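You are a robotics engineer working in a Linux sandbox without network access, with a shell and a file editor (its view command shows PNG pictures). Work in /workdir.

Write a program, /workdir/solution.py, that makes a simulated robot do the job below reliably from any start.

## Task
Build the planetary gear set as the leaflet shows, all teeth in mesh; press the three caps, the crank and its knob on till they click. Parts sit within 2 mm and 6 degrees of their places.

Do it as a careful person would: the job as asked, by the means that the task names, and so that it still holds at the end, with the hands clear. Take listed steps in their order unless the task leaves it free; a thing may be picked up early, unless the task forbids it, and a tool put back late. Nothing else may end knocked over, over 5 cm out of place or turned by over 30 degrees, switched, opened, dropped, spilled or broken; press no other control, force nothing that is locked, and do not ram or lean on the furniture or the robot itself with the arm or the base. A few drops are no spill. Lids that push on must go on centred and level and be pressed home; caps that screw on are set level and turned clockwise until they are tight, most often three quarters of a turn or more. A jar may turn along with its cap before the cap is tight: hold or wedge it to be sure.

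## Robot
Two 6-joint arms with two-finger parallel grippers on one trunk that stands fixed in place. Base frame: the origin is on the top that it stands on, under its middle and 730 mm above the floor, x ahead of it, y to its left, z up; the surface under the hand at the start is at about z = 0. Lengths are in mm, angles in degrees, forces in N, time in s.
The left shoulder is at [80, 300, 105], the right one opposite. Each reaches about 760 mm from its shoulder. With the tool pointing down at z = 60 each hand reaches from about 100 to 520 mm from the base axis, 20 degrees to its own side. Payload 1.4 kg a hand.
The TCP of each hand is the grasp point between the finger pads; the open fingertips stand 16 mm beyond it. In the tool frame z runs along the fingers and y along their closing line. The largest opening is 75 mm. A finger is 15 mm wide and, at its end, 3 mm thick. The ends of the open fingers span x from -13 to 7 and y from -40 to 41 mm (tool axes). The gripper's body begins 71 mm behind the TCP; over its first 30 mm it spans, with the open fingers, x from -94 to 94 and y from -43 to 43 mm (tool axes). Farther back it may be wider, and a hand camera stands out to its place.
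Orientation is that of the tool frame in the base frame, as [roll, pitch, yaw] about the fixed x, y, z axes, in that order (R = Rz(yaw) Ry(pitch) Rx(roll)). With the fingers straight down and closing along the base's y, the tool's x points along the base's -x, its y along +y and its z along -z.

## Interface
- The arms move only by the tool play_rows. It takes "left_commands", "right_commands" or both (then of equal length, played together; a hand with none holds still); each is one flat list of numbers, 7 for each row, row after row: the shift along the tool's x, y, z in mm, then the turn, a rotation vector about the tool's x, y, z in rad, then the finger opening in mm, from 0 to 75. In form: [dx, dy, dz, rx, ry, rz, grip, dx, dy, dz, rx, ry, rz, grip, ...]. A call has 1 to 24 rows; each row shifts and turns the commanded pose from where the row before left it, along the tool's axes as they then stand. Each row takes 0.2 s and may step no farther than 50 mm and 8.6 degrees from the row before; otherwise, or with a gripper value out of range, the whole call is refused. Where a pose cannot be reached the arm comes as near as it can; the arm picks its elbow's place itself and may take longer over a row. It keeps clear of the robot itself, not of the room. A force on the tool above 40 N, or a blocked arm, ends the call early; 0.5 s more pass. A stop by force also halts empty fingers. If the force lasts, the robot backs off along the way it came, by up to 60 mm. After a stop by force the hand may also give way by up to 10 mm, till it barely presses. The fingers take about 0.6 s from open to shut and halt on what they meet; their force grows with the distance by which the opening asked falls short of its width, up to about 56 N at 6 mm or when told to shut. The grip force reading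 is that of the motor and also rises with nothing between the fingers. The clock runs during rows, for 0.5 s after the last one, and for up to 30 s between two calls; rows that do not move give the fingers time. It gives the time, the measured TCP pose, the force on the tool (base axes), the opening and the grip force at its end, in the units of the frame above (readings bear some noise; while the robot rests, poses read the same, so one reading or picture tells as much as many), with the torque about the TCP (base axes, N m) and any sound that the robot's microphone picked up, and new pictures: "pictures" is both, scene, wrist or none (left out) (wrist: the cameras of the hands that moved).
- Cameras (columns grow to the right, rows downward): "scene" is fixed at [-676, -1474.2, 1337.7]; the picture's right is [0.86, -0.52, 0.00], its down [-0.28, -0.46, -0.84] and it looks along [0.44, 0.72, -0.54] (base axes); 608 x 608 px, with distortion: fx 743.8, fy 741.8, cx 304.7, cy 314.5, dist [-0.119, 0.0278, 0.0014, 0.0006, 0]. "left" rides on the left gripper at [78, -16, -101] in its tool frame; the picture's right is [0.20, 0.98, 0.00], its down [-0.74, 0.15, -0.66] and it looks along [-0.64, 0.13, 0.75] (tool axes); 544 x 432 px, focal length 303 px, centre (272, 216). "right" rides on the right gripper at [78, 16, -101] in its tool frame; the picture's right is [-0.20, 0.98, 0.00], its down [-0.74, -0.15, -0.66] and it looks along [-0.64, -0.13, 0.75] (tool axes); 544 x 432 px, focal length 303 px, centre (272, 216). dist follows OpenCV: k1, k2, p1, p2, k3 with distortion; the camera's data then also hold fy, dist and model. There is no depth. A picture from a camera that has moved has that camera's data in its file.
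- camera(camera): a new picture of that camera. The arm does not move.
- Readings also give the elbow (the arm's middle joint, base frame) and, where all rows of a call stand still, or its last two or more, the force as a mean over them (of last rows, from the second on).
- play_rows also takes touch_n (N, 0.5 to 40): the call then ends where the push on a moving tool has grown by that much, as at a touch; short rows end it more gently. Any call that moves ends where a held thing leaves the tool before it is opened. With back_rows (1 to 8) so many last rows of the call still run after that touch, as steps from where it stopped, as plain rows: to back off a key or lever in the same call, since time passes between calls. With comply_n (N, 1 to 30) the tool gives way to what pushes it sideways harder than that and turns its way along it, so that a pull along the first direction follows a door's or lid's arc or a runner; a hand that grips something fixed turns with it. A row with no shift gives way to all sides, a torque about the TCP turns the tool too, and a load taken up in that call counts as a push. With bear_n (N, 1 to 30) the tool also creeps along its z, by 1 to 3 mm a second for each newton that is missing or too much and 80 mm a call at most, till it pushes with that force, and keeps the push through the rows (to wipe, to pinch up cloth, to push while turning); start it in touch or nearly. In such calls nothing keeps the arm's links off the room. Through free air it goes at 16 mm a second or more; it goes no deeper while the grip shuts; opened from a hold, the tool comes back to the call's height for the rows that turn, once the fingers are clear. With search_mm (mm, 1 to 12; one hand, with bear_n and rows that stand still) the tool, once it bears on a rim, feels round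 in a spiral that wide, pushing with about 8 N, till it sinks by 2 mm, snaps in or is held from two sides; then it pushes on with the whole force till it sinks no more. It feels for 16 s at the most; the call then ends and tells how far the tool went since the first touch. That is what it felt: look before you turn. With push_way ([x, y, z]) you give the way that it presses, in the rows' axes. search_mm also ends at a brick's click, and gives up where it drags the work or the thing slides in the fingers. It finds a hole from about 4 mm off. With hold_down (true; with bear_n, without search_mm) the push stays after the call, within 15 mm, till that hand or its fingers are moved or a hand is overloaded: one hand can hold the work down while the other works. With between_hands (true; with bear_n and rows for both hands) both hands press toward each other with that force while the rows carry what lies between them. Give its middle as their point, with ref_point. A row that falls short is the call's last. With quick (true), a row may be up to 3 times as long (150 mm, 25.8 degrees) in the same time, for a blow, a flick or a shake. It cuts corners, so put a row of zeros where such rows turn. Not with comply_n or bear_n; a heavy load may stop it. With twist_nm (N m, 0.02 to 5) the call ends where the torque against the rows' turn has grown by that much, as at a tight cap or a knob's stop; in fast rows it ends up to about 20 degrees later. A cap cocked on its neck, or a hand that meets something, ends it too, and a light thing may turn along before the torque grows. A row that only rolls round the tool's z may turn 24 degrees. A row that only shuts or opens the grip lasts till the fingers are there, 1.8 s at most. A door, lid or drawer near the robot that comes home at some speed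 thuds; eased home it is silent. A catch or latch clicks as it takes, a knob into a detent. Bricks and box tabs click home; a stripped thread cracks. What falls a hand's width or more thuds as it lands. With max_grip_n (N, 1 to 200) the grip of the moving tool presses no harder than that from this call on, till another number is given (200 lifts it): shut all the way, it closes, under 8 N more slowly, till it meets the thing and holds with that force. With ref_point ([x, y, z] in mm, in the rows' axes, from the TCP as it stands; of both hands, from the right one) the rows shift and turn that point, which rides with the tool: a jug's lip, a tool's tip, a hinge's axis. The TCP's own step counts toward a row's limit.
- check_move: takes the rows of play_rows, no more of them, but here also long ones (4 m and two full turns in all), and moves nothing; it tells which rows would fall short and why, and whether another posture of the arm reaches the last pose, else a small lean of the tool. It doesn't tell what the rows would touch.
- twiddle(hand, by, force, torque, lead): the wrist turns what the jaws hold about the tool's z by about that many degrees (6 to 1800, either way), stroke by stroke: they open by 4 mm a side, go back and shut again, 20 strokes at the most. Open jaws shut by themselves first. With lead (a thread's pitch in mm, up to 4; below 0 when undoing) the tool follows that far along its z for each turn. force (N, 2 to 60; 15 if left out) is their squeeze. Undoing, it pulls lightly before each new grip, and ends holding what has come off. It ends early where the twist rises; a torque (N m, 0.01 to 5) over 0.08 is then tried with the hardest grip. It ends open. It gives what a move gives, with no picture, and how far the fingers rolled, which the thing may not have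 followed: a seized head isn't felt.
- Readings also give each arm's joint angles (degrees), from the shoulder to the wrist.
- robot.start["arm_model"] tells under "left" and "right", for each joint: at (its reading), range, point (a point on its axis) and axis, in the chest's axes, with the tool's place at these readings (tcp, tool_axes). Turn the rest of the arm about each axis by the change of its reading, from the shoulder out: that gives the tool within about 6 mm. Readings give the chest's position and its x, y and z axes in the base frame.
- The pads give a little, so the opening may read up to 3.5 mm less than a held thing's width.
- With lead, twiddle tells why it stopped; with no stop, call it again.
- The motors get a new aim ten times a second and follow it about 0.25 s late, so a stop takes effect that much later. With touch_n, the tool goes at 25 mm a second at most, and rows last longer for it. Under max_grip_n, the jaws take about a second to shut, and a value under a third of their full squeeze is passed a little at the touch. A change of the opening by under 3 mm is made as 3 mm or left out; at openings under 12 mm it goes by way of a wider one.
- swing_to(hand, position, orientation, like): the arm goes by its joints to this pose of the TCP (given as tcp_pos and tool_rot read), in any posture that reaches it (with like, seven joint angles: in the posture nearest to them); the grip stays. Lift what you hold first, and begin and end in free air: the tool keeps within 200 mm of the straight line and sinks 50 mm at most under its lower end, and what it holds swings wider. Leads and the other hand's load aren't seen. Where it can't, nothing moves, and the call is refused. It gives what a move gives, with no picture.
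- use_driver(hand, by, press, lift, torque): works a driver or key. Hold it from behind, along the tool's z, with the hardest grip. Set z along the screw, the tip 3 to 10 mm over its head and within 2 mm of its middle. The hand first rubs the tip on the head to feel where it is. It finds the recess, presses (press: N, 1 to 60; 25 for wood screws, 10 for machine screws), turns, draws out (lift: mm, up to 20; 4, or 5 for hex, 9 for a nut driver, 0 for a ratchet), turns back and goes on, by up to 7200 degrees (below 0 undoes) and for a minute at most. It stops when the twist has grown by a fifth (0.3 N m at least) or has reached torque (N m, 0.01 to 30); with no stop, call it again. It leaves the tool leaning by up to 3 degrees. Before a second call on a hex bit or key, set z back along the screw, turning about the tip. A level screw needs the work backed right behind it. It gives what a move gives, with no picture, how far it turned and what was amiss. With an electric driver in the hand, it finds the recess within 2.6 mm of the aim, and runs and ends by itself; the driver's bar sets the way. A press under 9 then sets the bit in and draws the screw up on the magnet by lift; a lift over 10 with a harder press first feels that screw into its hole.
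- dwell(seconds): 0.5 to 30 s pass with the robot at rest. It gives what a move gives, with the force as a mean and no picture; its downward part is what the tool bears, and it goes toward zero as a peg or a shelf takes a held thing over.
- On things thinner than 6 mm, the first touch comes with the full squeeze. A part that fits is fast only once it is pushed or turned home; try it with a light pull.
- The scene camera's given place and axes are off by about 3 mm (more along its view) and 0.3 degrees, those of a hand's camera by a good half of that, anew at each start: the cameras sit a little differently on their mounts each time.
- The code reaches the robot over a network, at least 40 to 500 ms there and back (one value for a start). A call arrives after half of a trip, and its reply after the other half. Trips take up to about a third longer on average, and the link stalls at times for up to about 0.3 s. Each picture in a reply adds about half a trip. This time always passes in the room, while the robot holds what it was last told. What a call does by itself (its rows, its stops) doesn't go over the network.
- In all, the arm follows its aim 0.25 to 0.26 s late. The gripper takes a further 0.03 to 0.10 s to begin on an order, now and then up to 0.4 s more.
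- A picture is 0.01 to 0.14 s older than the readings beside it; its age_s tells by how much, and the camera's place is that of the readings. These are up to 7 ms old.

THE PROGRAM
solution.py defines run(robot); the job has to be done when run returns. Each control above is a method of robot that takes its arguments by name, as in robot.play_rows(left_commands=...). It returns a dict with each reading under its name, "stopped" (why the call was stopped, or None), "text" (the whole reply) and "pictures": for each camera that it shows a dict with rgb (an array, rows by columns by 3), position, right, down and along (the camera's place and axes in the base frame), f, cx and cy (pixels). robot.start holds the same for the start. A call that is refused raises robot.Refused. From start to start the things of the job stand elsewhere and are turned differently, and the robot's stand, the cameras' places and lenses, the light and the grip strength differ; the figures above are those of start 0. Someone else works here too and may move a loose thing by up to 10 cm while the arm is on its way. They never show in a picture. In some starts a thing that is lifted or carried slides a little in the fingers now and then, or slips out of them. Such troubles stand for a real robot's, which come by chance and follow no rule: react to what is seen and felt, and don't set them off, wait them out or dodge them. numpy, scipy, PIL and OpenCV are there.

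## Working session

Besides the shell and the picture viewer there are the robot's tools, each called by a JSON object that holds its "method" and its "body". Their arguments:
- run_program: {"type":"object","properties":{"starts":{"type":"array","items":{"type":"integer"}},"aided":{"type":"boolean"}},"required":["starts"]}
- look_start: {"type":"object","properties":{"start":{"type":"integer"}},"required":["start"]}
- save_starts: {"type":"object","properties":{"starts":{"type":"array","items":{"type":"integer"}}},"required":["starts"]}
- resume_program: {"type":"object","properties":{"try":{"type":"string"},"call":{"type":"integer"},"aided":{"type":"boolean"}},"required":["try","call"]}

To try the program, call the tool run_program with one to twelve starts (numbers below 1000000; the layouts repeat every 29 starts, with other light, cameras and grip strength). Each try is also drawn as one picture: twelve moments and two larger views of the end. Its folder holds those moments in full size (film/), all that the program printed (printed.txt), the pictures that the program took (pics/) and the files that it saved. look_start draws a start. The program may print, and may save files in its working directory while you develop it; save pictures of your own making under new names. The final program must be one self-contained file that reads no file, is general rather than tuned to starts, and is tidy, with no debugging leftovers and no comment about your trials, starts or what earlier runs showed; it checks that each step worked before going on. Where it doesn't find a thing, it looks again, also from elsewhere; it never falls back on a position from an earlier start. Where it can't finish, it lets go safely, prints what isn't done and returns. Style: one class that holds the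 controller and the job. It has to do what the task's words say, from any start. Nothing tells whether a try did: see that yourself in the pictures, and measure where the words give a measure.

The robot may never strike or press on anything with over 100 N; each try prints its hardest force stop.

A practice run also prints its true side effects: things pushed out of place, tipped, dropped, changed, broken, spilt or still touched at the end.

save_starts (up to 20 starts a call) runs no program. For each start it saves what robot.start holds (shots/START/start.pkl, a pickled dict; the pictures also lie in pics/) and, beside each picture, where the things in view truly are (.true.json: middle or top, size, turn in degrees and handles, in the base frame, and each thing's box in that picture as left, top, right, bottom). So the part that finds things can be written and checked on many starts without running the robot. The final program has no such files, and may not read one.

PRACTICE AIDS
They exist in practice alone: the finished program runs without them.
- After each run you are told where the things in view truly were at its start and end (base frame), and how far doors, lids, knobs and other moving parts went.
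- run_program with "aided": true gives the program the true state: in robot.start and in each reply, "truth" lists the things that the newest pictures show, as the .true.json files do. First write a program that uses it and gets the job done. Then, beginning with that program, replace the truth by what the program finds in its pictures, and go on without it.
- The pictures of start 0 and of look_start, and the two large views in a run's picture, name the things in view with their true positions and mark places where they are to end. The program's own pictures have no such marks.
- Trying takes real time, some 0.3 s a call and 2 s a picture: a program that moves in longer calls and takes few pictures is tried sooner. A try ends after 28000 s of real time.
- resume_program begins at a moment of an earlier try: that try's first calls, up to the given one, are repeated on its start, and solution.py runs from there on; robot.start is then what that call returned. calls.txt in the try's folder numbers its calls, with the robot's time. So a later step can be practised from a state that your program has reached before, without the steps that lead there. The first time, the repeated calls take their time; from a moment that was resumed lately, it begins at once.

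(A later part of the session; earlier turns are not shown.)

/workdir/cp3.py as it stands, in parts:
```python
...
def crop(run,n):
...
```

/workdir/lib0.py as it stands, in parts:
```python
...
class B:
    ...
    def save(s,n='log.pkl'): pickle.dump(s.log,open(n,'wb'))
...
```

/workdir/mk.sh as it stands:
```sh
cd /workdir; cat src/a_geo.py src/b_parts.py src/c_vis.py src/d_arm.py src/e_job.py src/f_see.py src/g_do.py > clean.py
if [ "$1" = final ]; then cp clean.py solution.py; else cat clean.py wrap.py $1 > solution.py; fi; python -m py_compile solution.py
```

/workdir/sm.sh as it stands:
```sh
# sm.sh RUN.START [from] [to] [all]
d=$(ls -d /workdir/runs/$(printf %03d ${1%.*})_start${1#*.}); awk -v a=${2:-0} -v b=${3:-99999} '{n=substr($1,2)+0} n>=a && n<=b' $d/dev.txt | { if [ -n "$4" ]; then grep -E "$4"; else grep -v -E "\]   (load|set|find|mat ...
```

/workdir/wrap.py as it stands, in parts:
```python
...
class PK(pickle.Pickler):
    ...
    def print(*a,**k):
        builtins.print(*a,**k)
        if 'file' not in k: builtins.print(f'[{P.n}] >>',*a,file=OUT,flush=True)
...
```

```bash
cd /workdir && ls runs/047_start119 | grep -v -E "^(look|state|room)" ; ls runs/047_start119/film; ls runs/047_start119/pics | tail -3; sh sm.sh 47.119 | tail -22
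```

```text
calls.txt
dev.txt
film
film.png
log.pkl
pics
printed.txt
solution.py
00_0s.png
01_37s.png
02_62s.png
03_115s.png
04_164s.png
05_205s.png
06_283s.png
07_351s.png
08_486s.png
09_676s.png
10_750s.png
11_874s.png
691_right.png
695_right.json
695_right.png
[520 696]   find* (261.7,-139.4 h112.9) True 
[541 722]   lined (0.0,0.0,42.0 h1.2) (395,73,69 yaw-61 pitch10) [-0.04  0.29  9.72  0.01  0.19 -0.12]
[544 725]   lowered 2.0 [ 0.29  0.96  2.03 -0.08  0.13 -0.02]
[548 731]   press 20 F [0.48, -1.12, 19.3] peak [-0.7 -0.5 -3.5] after [-1.3 -1.7 -0.1 -0.4  0.  -0.2] 
[549 734]       [] 14 z 55.8 F [0.6, -0.3, 27.2] o 18.8  heard: snap
[551 737]   press 28 F [0.95, -0.83, 27.03] peak [-1.5  1.9 -6.8] after [ 0.7  0.6 -0.9  0.1  0.1  0. ] SNAP
[555 741] SEAT crank 0.5 True
[555 741] PLAN crank knob (264.5,126.0,7.5 h61.9 t90.0) right (282,117,17 yaw152 pitch25) 
[574 774]   find* (264.1,127.0,7.5 h60.5 t90.0) True [ 0.64 -0.64]
[598 805]   lined (37.8,-0.2,51.0 h-134.5) (364,102,84 yaw158 pitch-65) [ 0.17 -0.12 12.85 -0.01 -0.02 -0.1 ]
[603 809]   lowered 1.5 [-0.1   0.23  1.49 -0.18 -0.14  0.12]
[607 816]   press 20 F [-0.61, -0.85, 18.87] peak [ -2.2   2.2 -10.7] after [-3.3  0.1 -0.8 -0.3 -0.4 -0.2] 
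[609 821]       [] 6 z 74.0 F [-0.5, -4.3, 4.0] o 13.7  heard: snap
[610 822]   press 28 F [-0.05, 1.8, 22.14] peak [ -1.3   0.9 -11.7] after [ 1.  -0.4 -0.9 -0.7 -0.7  0. ] SNAP
[613 830] OVERSEE right (382,73,95 yaw165 pitch-10)
[615 831] SEAT crank knob -1.0 True
[617 833] TURN 27.5
[634 857]   train 25.5 -> error 2.6
[637 860]   train -0.2 -> error 1.7
[641 864]   turned 0.0
[645] >> The set is built.
[645 874] END
```

```bash
cd /workdir && python - <<'E'
from PIL import Image
import glob
fs=sorted(glob.glob('runs/047_start119/pics/*.png'))[-1:]
a=Image.open(fs[0]).convert('RGB'); b=Image.open('runs/047_start119/film/11_874s.png').convert('RGB')
print(a.size,b.size)
im=Image.new('RGB',(a.width+b.width,max(a.height,b.height))); im.paste(a,(0,0)); im.paste(b,(a.width,0)); im.save('v/a.png')
E
```

```text
(544, 432) (640, 400)
```

View /workdir/v/a.png

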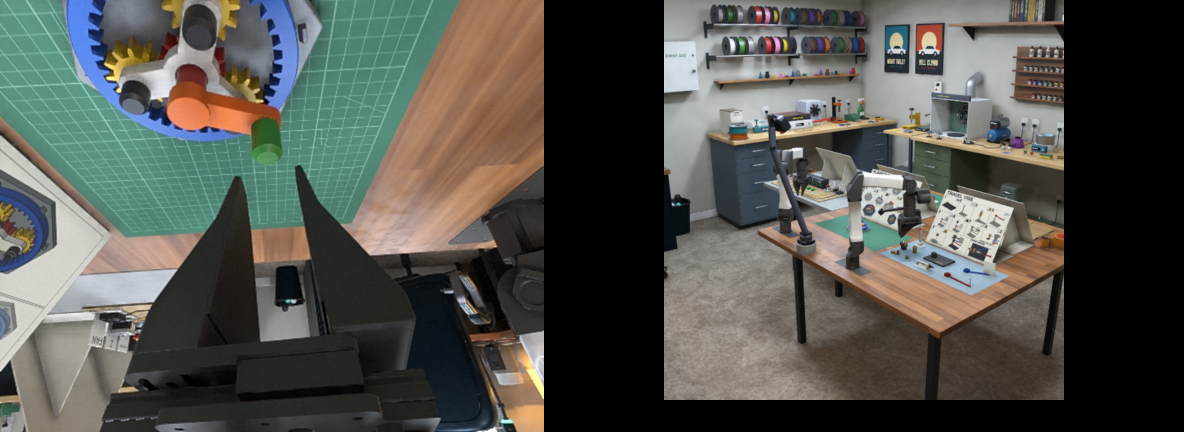

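```bash
cd /workdir && grep -l CRASH runs/0[2-4]*/printed.txt; grep -h -A0 CRASH runs/0[3-4]*/printed.txt | head; cat runs/04[3-7]*/printed.txt | sed 's/[0-9.]\+/N/g' | sort | uniq -c | sort -rn | head -30; tail -qn1 runs/04[6-7]*/dev.txt; df -h /workdir | tail -1
```

```text
     32 The gear set is builtN
      5 Setback: the planet gear cannot be fitted as it is heldN
      2 Setback: the ring gear slipped out of the fingersN
      1 Setback: the set was out of viewN
      1 Setback: the ring gear is no longer thereN
      1 Setback: the planet carrier is no longer thereN
      1 Setback: the pin cap is not to be seenN
      1 Setback: the pin cap is no longer thereN
      1 Setback: the pin cap cannot be fitted as it is heldN
      1 Setback: something is in the way of the right handN
      1 Not done: crank knobN
[693 943] END cpu 111 rss 280
[722 962] END cpu 115 rss 278
[666 965] END cpu 106 rss 279
[694 909] END cpu 101 rss 273
[725 983] END cpu 122 rss 274
[754 1078] END cpu 109 rss 276
[756 923] END cpu 119 rss 279
[727 1038] END cpu 111 rss 279
[585 814] END cpu 89 rss 278
[706 1045] END cpu 153 rss 297
[623 866] END cpu 91 rss 279
[645 874] END cpu 97 rss 275
[701 918] END cpu 97 rss 279
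[720 1053] END cpu 140 rss 300
[683 1000] END cpu 135 rss 296
[813 1068] END cpu 106 rss 279
/dev/vda        252G   16G   66G  19% /
```

```bash
cd /workdir && cp -r src src_047 && sh mk.sh final && wc solution.py && grep -n -E "open\(|pickle|import os|say\(|start [0-9]|run [0-9]" solution.py; awk 'length>120' solution.py | wc -l; tail -8 solution.py
```

```text
  2022  13145 108076 solution.py
0


def run(robot):
    builder = GearBuilder(robot)
    try:
        builder.build()
    finally:
        builder.finish()
```

{"method": "run_program", "body": {"starts": [124,125,126,127,128,129,130,131]}}

```text
start 124: the program ran to its end; ended at 861 s after 657 calls; force stops 0; side effects: none; picture: runs/048_start124/film.png
truly, at the start (base frame, mm): gear base middle [359.0, 4.0, 18.0], turned -55.0 degrees; ring gear middle [414.0, 217.0, 6.0], turned -78.0 degrees; planet gear middle [220.0, -86.0, 6.0], turned 85.0 degrees; planet gear middle [199.0, -152.0, 6.0], turned 70.0 degrees; planet gear middle [201.0, -246.0, 6.0], turned 156.0 degrees; sun gear middle [318.0, -273.0, 21.0], turned 174.0 degrees; planet carrier middle [200.0, 71.0, 4.0], turned 21.0 degrees; pin cap middle [475.0, -57.0, 6.0], turned -177.0 degrees; crank arm middle [321.0, -176.0, 9.0], turned 36.0 degrees; crank knob middle [236.0, -33.0, 7.0], turned -125.0 degrees; square stem middle [435.0, -380.0, 60.0], turned -90.0 degrees; vise head middle [340.0, -355.0, 23.0], turned -98.0 degrees; brass sleeve middle [350.0, -425.0, 18.0], turned -82.0 degrees; rotary crank middle [267.0, -369.0, 12.0], turned -80.0 degrees; knurled nut middle [270.0, -450.0, 7.0], turned 90.0 degrees; vise pedestal middle [370.0, -570.0, 16.0], turned -90.0 degrees
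truly, at the end (base frame, mm): gear base middle [361.0, 3.0, 18.0], turned -57.0 degrees; ring gear middle [360.0, 3.0, 15.0], turned -45.0 degrees; planet gear middle [386.0, 20.0, 15.0], turned -96.0 degrees; planet gear middle [334.0, 16.0, 15.0], turned 172.0 degrees; planet gear middle [363.0, -27.0, 15.0], turned 142.0 degrees; sun gear middle [361.0, 2.0, 30.0], turned 152.0 degrees; planet carrier middle [354.0, 6.0, 25.0], turned 62.0 degrees; pin cap middle [334.0, 16.0, 36.0], turned 107.0 degrees; pin cap middle [386.0, 19.0, 36.0], turned -165.0 degrees; pin cap middle [362.0, -27.0, 36.0], turned 8.0 degrees; crank arm middle [369.0, 18.0, 52.0], turned 62.0 degrees; crank knob middle [379.0, 36.0, 63.0], turned 110.0 degrees; knurled nut middle [270.0, -450.0, 7.0], turned 90.0 degrees; rotary crank middle [267.0, -369.0, 12.0], turned -80.0 degrees; brass sleeve middle [350.0, -425.0, 18.0], turned -82.0 degrees; vise head middle [340.0, -355.0, 23.0], turned -98.0 degrees
The gear set is built.

start 125: the program ran to its end; ended at 979 s after 631 calls; force stops 0; side effects: none; picture: runs/048_start125/film.png
truly, at the start (base frame, mm): gear base middle [375.0, -14.0, 18.0], turned -89.0 degrees; ring gear middle [351.0, 212.0, 6.0], turned -169.0 degrees; planet gear middle [144.0, 3.0, 6.0], turned 125.0 degrees; planet gear middle [266.0, -37.0, 6.0], turned 85.0 degrees; planet gear middle [450.0, -194.0, 6.0], turned 168.0 degrees; sun gear middle [177.0, -163.0, 21.0], turned 131.0 degrees; planet carrier middle [127.0, 146.0, 4.0], turned -95.0 degrees; pin cap middle [142.0, -72.0, 6.0], turned 87.0 degrees; pin cap middle [374.0, -228.0, 6.0], turned -165.0 degrees; crank arm middle [263.0, -130.0, 9.0],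 turned 27.0 degrees; crank knob middle [252.0, 100.0, 7.0], turned 142.0 degrees; square stem middle [435.0, -380.0, 60.0], turned -90.0 degrees; vise head middle [340.0, -355.0, 23.0], turned -98.0 degrees; brass sleeve middle [350.0, -425.0, 18.0], turned -82.0 degrees; rotary crank middle [267.0, -369.0, 12.0], turned -80.0 degrees; knurled nut middle [270.0, -450.0, 7.0], turned 90.0 degrees
truly, at the end (base frame, mm): gear base middle [374.0, -14.0, 18.0], turned -89.0 degrees; ring gear middle [374.0, -14.0, 15.0], turned -47.0 degrees; planet gear middle [360.0, -41.0, 15.0], turned 80.0 degrees; planet gear middle [358.0, 12.0, 15.0], turned 141.0 degrees; planet gear middle [404.0, -13.0, 15.0], turned -127.0 degrees; sun gear middle [374.0, -14.0, 30.0], turned -151.0 degrees; planet carrier middle [371.0, -8.0, 25.0], turned 30.0 degrees; pin cap middle [360.0, -40.0, 36.0], turned 17.0 degrees; pin cap middle [359.0, 12.0, 36.0], turned -95.0 degrees; crank arm middle [390.0, -5.0, 52.0], turned 31.0 degrees; crank knob middle [407.0, 5.0, 63.0], turned 104.0 degrees; knurled nut middle [270.0, -450.0, 7.0], turned 90.0 degrees; rotary crank middle [267.0, -369.0, 12.0], turned -80.0 degrees; brass sleeve middle [350.0, -425.0, 18.0], turned -82.0 degrees; vise head middle [340.0, -355.0, 23.0], turned -98.0 degrees; jaw shaft middle [255.0, -580.0, 24.0], turned 90.0 degrees
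The gear set is built.

start 126: the program ran to its end; ended at 1079 s after 746 calls; force stops 0; side effects: none; picture: runs/048_start126/film.png
truly, at the start (base frame, mm): gear base middle [360.0, -10.0, 18.0], turned -90.0 degrees; ring gear middle [388.0, 148.0, 6.0], turned 30.0 degrees; planet gear middle [383.0, -157.0, 6.0], turned -53.0 degrees; planet gear middle [298.0, -212.0, 6.0], turned 169.0 degrees; planet gear middle [341.0, -283.0, 6.0], turned -6.0 degrees; sun gear middle [162.0, 11.0, 21.0], turned -9.0 degrees; planet carrier middle [139.0, 174.0, 4.0], turned -79.0 degrees; pin cap middle [252.0, -151.0, 6.0], turned 15.0 degrees; pin cap middle [456.0, -104.0, 6.0], turned 4.0 degrees; pin cap middle [232.0, -87.0, 6.0], turned 134.0 degrees; crank arm middle [223.0, -213.0, 9.0], turned -79.0 degrees; crank knob middle [418.0, -264.0, 7.0], turned 146.0 degrees; square stem middle [435.0, -380.0, 60.0], turned -90.0 degrees; vise head middle [340.0, -355.0, 23.0], turned -98.0 degrees; brass sleeve middle [350.0, -425.0, 18.0], turned -82.0 degrees; knurled nut middle [270.0, -450.0, 7.0], turned 90.0 degrees
truly, at the end (base frame, mm): gear base middle [361.0, -6.0, 18.0], turned -89.0 degrees; ring gear middle [361.0, -5.0, 15.0], turned -6.0 degrees; planet gear middle [345.0, 20.0, 15.0], turned -10.0 degrees; planet gear middle [391.0, -5.0, 15.0], turned 113.0 degrees; planet gear middle [347.0, -32.0, 15.0], turned 111.0 degrees; sun gear middle [360.0, -6.0, 30.0], turned -1.0 degrees; planet carrier middle [357.0, -12.0, 25.0], turned 151.0 degrees; pin cap middle [346.0, -32.0, 36.0], turned -141.0 degrees; pin cap middle [391.0, -5.0, 36.0], turned -121.0 degrees; pin cap middle [345.0, 20.0, 36.0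], turned -158.0 degrees; crank arm middle [361.0, -24.0, 52.0], turned -89.0 degrees; crank knob middle [361.0, -44.0, 63.0], turned 167.0 degrees; knurled nut middle [270.0, -450.0, 7.0], turned 90.0 degrees; rotary crank middle [267.0, -369.0, 12.0], turned -80.0 degrees; brass sleeve middle [350.0, -425.0, 18.0], turned -82.0 degrees; vise head middle [340.0, -355.0, 23.0], turned -98.0 degrees
The gear set is built.

start 127: the program ran to its end; ended at 820 s after 638 calls; force stops 0; side effects: none; picture: runs/048_start127/film.png
truly, at the start (base frame, mm): gear base middle [415.0, 144.0, 18.0], turned -93.0 degrees; ring gear middle [407.0, 323.0, 6.0], turned -136.0 degrees; planet gear middle [198.0, -10.0, 6.0], turned 156.0 degrees; planet gear middle [113.0, -13.0, 6.0], turned 165.0 degrees; planet gear middle [408.0, -25.0, 6.0], turned 15.0 degrees; sun gear middle [346.0, -13.0, 21.0], turned 48.0 degrees; planet carrier middle [278.0, 188.0, 4.0], turned -88.0 degrees; pin cap middle [184.0, 244.0, 6.0], turned 10.0 degrees; pin cap middle [456.0, 49.0, 6.0], turned 113.0 degrees; pin cap middle [298.0, 304.0, 6.0], turned 51.0 degrees; crank arm middle [205.0, 72.0, 9.0], turned -104.0 degrees; crank knob middle [494.0, 25.0, 7.0], turned 162.0 degrees; brass sleeve middle [400.0, -275.0, 18.0], turned -82.0 degrees; vise head middle [390.0, -205.0, 23.0], turned -98.0 degrees; knurled nut middle [320.0, -300.0, 7.0], turned 90.0 degrees; rotary crank middle [317.0, -219.0, 12.0], turned -80.0 degrees
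truly, at the end (base frame, mm): gear base middle [416.0, 146.0, 18.0], turned -93.0 degrees; ring gear middle [416.0, 145.0, 15.0], turned -101.0 degrees; planet gear middle [400.0, 120.0, 15.0], turned 165.0 degrees; planet gear middle [446.0, 144.0, 15.0], turned 75.0 degrees; planet gear middle [402.0, 172.0, 15.0], turned 75.0 degrees; sun gear middle [416.0, 145.0, 30.0], turned 87.0 degrees; planet carrier middle [423.0, 145.0, 25.0], turned -94.0 degrees; pin cap middle [446.0, 144.0, 36.0], turned -99.0 degrees; pin cap middle [402.0, 172.0, 36.0], turned 100.0 degrees; pin cap middle [399.0, 120.0, 36.0], turned 97.0 degrees; crank arm middle [415.0, 127.0, 52.0], turned -93.0 degrees; crank knob middle [413.0, 108.0, 63.0], turned -169.0 degrees; jaw shaft middle [305.0, -430.0, 24.0], turned 90.0 degrees; knurled nut middle [320.0, -300.0, 7.0], turned 90.0 degrees; vise pedestal middle [420.0, -420.0, 16.0], turned -90.0 degrees; bobbin rest middle [322.0, -618.0, 23.0], turned -93.0 degrees
The gear set is built.

start 128: the program ran to its end; ended at 1009 s after 759 calls; force stops 0; side effects: none; picture: runs/048_start128/film.png
truly, at the start (base frame, mm): gear base middle [433.0, 59.0, 18.0], turned -175.0 degrees; ring gear middle [455.0, 258.0, 6.0], turned -86.0 degrees; planet gear middle [364.0, -127.0, 6.0], turned 46.0 degrees; planet gear middle [299.0, -191.0, 6.0], turned -139.0 degrees; planet gear middle [284.0, -58.0, 6.0], turned -140.0 degrees; sun gear middle [591.0, -230.0, 21.0], turned -56.0 degrees; planet carrier middle [289.0, 201.0, 4.0], turned -28.0 degrees; pin cap middle [492.0, -91.0, 6.0], turned -10.0 degrees; pin cap middle [158.0, -33.0, 6.0], turned -139.0 degrees; pin cap middle [233.0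, 121.0, 6.0], turned 143.0 degrees; crank arm middle [528.0, -223.0, 9.0], turned -98.0 degrees; crank knob middle [446.0, -218.0, 7.0], turned 5.0 degrees; vise head middle [390.0, -305.0, 23.0], turned -98.0 degrees; square stem middle [485.0, -330.0, 60.0], turned -90.0 degrees; brass sleeve middle [400.0, -375.0, 18.0], turned -82.0 degrees; rotary crank middle [317.0, -319.0, 12.0], turned -80.0 degrees
truly, at the end (base frame, mm): gear base middle [438.0, 61.0, 18.0], turned 179.0 degrees; ring gear middle [438.0, 61.0, 15.0], turned -79.0 degrees; planet gear middle [412.0, 77.0, 15.0], turned 77.0 degrees; planet gear middle [438.0, 31.0, 15.0], turned -72.0 degrees; planet gear middle [465.0, 76.0, 15.0], turned 19.0 degrees; sun gear middle [438.0, 61.0, 30.0], turned 28.0 degrees; planet carrier middle [432.0, 65.0, 25.0], turned 58.0 degrees; pin cap middle [465.0, 76.0, 36.0], turned 158.0 degrees; pin cap middle [438.0, 31.0, 36.0], turned -80.0 degrees; pin cap middle [413.0, 77.0, 36.0], turned 20.0 degrees; crank arm middle [447.0, 45.0, 52.0], turned -62.0 degrees; crank knob middle [456.0, 27.0, 63.0], turned 178.0 degrees; knurled nut middle [320.0, -400.0, 7.0], turned 90.0 degrees; jaw shaft middle [305.0, -530.0, 24.0], turned 90.0 degrees; rotary crank middle [317.0, -319.0, 12.0], turned -80.0 degrees; brass sleeve middle [400.0, -375.0, 18.0], turned -82.0 degrees
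The gear set is built.

start 129: the program ran to its end; ended at 1058 s after 656 calls; force stops 0; side effects: none; picture: runs/048_start129/film.png
truly, at the start (base frame, mm): gear base middle [399.0, 256.0, 18.0], turned 174.0 degrees; ring gear middle [422.0, 420.0, 6.0], turned -107.0 degrees; planet gear middle [377.0, 23.0, 6.0], turned -128.0 degrees; planet gear middle [225.0, -5.0, 6.0], turned -155.0 degrees; planet gear middle [248.0, 156.0, 6.0], turned 118.0 degrees; sun gear middle [283.0, 94.0, 21.0], turned 114.0 degrees; planet carrier middle [269.0, 524.0, 4.0], turned 31.0 degrees; pin cap middle [202.0, 191.0, 6.0], turned -89.0 degrees; pin cap middle [218.0, 288.0, 6.0], turned -142.0 degrees; pin cap middle [201.0, 454.0, 6.0], turned 154.0 degrees; crank arm middle [150.0, 267.0, 9.0], turned -77.0 degrees; crank knob middle [497.0, 143.0, 7.0], turned 27.0 degrees; vise pedestal middle [420.0, -320.0, 16.0], turned -90.0 degrees; jaw shaft middle [305.0, -330.0, 24.0], turned 90.0 degrees; brass sleeve middle [400.0, -175.0, 18.0], turned -82.0 degrees; knurled nut middle [320.0, -200.0, 7.0], turned 90.0 degrees
truly, at the end (base frame, mm): gear base middle [397.0, 258.0, 18.0], turned 173.0 degrees; ring gear middle [397.0, 258.0, 15.0], turned 35.0 degrees; planet gear middle [394.0, 228.0, 15.0], turned 72.0 degrees; planet gear middle [373.0, 276.0, 15.0], turned 101.0 degrees; planet gear middle [425.0, 270.0, 15.0], turned 71.0 degrees; sun gear middle [397.0, 258.0, 30.0], turned 83.0 degrees; planet carrier middle [404.0, 261.0, 25.0], turned -68.0 degrees; pin cap middle [425.0, 270.0, 36.0], turned 127.0 degrees; pin cap middle [394.0, 228.0, 36.0], turned -101.0 degrees; pin cap middle [373.0, 276.0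, 36.0], turned -179.0 degrees; crank arm middle [379.0, 260.0, 52.0], turned 173.0 degrees; crank knob middle [359.0, 263.0, 63.0], turned -81.0 degrees; jaw shaft middle [305.0, -330.0, 24.0], turned 90.0 degrees; bobbin rest middle [322.0, -518.0, 23.0], turned -93.0 degrees; vise pedestal middle [420.0, -320.0, 16.0], turned -90.0 degrees; sight screen middle [447.0, -539.0, 33.0], turned -86.0 degrees
The gear set is built.

start 130: the program ran to its end; ended at 1056 s after 690 calls; force stops 0; side effects: none; picture: runs/048_start130/film.png
truly, at the start (base frame, mm): gear base middle [347.0, 12.0, 18.0], turned -101.0 degrees; ring gear middle [400.0, 164.0, 6.0], turned 86.0 degrees; planet gear middle [109.0, -50.0, 6.0], turned 68.0 degrees; planet gear middle [370.0, -227.0, 6.0], turned -54.0 degrees; planet gear middle [399.0, -134.0, 6.0], turned 51.0 degrees; sun gear middle [221.0, -55.0, 21.0], turned -10.0 degrees; planet carrier middle [262.0, 239.0, 4.0], turned 56.0 degrees; pin cap middle [224.0, 112.0, 6.0], turned -164.0 degrees; pin cap middle [352.0, 283.0, 6.0], turned 22.0 degrees; crank arm middle [214.0, -139.0, 9.0], turned 109.0 degrees; crank knob middle [291.0, -151.0, 7.0], turned 71.0 degrees; square stem middle [435.0, -330.0, 60.0], turned -90.0 degrees; vise head middle [340.0, -305.0, 23.0], turned -98.0 degrees; brass sleeve middle [350.0, -375.0, 18.0], turned -82.0 degrees; rotary crank middle [267.0, -319.0, 12.0], turned -80.0 degrees; knurled nut middle [270.0, -400.0, 7.0], turned 90.0 degrees
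truly, at the end (base frame, mm): gear base middle [345.0, 13.0, 18.0], turned -99.0 degrees; ring gear middle [345.0, 13.0, 15.0], turned -58.0 degrees; planet gear middle [326.0, -11.0, 15.0], turned -109.0 degrees; planet gear middle [333.0, 41.0, 15.0], turned -22.0 degrees; planet gear middle [375.0, 9.0, 15.0], turned -21.0 degrees; sun gear middle [344.0, 13.0, 30.0], turned 81.0 degrees; planet carrier middle [351.0, 12.0, 25.0], turned -100.0 degrees; pin cap middle [334.0, 41.0, 36.0], turned -123.0 degrees; pin cap middle [374.0, 8.0, 36.0], turned -24.0 degrees; pin cap middle [326.0, -10.0, 36.0], turned 47.0 degrees; crank knob middle [338.0, -24.0, 63.0], turned -20.0 degrees; knurled nut middle [270.0, -400.0, 7.0], turned 90.0 degrees; jaw shaft middle [255.0, -530.0, 24.0], turned 90.0 degrees; brass sleeve middle [350.0, -375.0, 18.0], turned -82.0 degrees; rotary crank middle [267.0, -319.0, 12.0], turned -80.0 degrees; vise head middle [340.0, -305.0, 23.0], turned -98.0 degrees
The gear set is built.

start 131: the program ran to its end; ended at 883 s after 673 calls; force stops 0; side effects: none; picture: runs/048_start131/film.png
truly, at the start (base frame, mm): gear base middle [455.0, 123.0, 18.0], turned -90.0 degrees; ring gear middle [446.0, 420.0, 6.0], turned 143.0 degrees; planet gear middle [271.0, -43.0, 6.0], turned -53.0 degrees; planet gear middle [297.0, 99.0, 6.0], turned -170.0 degrees; sun gear middle [589.0, -125.0, 21.0], turned 178.0 degrees; planet carrier middle [303.0, 313.0, 4.0], turned 124.0 degrees; pin cap middle [210.0, -49.0, 6.0], turned -49.0 degrees; pin cap middle [421.0, 316.0, 6.0], turned 71.0 degrees; pin cap middle [245.0, 157.0, 6.0], turned 126.0 degrees; crank arm middle [303.0, 156.0, 9.0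], turned -167.0 degrees; crank knob middle [345.0, 70.0, 7.0], turned 111.0 degrees; brass sleeve middle [400.0, -275.0, 18.0], turned -82.0 degrees; vise head middle [390.0, -205.0, 23.0], turned -98.0 degrees; knurled nut middle [320.0, -300.0, 7.0], turned 90.0 degrees; vise pedestal middle [420.0, -420.0, 16.0], turned -90.0 degrees; jaw shaft middle [305.0, -430.0, 24.0], turned 90.0 degrees
truly, at the end (base frame, mm): gear base middle [451.0, 124.0, 18.0], turned -90.0 degrees; ring gear middle [451.0, 124.0, 15.0], turned 112.0 degrees; planet gear middle [436.0, 150.0, 15.0], turned 18.0 degrees; planet gear middle [482.0, 124.0, 15.0], turned -70.0 degrees; planet gear middle [437.0, 98.0, 15.0], turned -12.0 degrees; sun gear middle [451.0, 124.0, 30.0], turned 178.0 degrees; planet carrier middle [458.0, 124.0, 25.0], turned -89.0 degrees; pin cap middle [436.0, 150.0, 36.0], turned 5.0 degrees; pin cap middle [481.0, 124.0, 36.0], turned 147.0 degrees; pin cap middle [437.0, 98.0, 36.0], turned 112.0 degrees; crank arm middle [451.0, 106.0, 52.0], turned -91.0 degrees; crank knob middle [450.0, 86.0, 63.0], turned -41.0 degrees; jaw shaft middle [305.0, -430.0, 24.0], turned 90.0 degrees; vise pedestal middle [420.0, -420.0, 16.0], turned -90.0 degrees; bobbin rest middle [322.0, -618.0, 23.0], turned -93.0 degrees; brass sleeve middle [400.0, -275.0, 18.0], turned -82.0 degrees
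The gear set is built.
```

```bash
cd /workdir && cat > endpics.py <<'E'
"endpics.py RUN [back]: last hand picture of each try -> v/a.png"
import sys,glob
from PIL import Image, ImageDraw
runs=sorted(glob.glob(f'runs/{int(sys.argv[1]):03d}_*')); back=int(sys.argv[2]) if len(sys.argv)>2 else 1
im=Image.new('RGB',(4*408,-(-len(runs)//4)*255))
for i,r in enumerate(runs):
    f=sorted(glob.glob(r+'/pics/*.png'),key=lambda f:int(f.split('/')[-1].split('_')[0]))[-back]
    a=Image.open(f).convert('RGB').crop((0,0,544,340)).resize((408,255),Image.LANCZOS); ImageDraw.Draw(a).text((4,4),r[-3:],fill='white')
    im.paste(a,(i%4*408,i//4*255))
im.save('v/a.png')
E
python endpics.py 48; grep -H . runs/048*/printed.txt
```

```text
runs/048_start124/printed.txt:The gear set is built.
runs/048_start125/printed.txt:The gear set is built.
runs/048_start126/printed.txt:The gear set is built.
runs/048_start127/printed.txt:The gear set is built.
runs/048_start128/printed.txt:The gear set is built.
runs/048_start129/printed.txt:The gear set is built.
runs/048_start130/printed.txt:The gear set is built.
runs/048_start131/printed.txt:The gear set is built.
```

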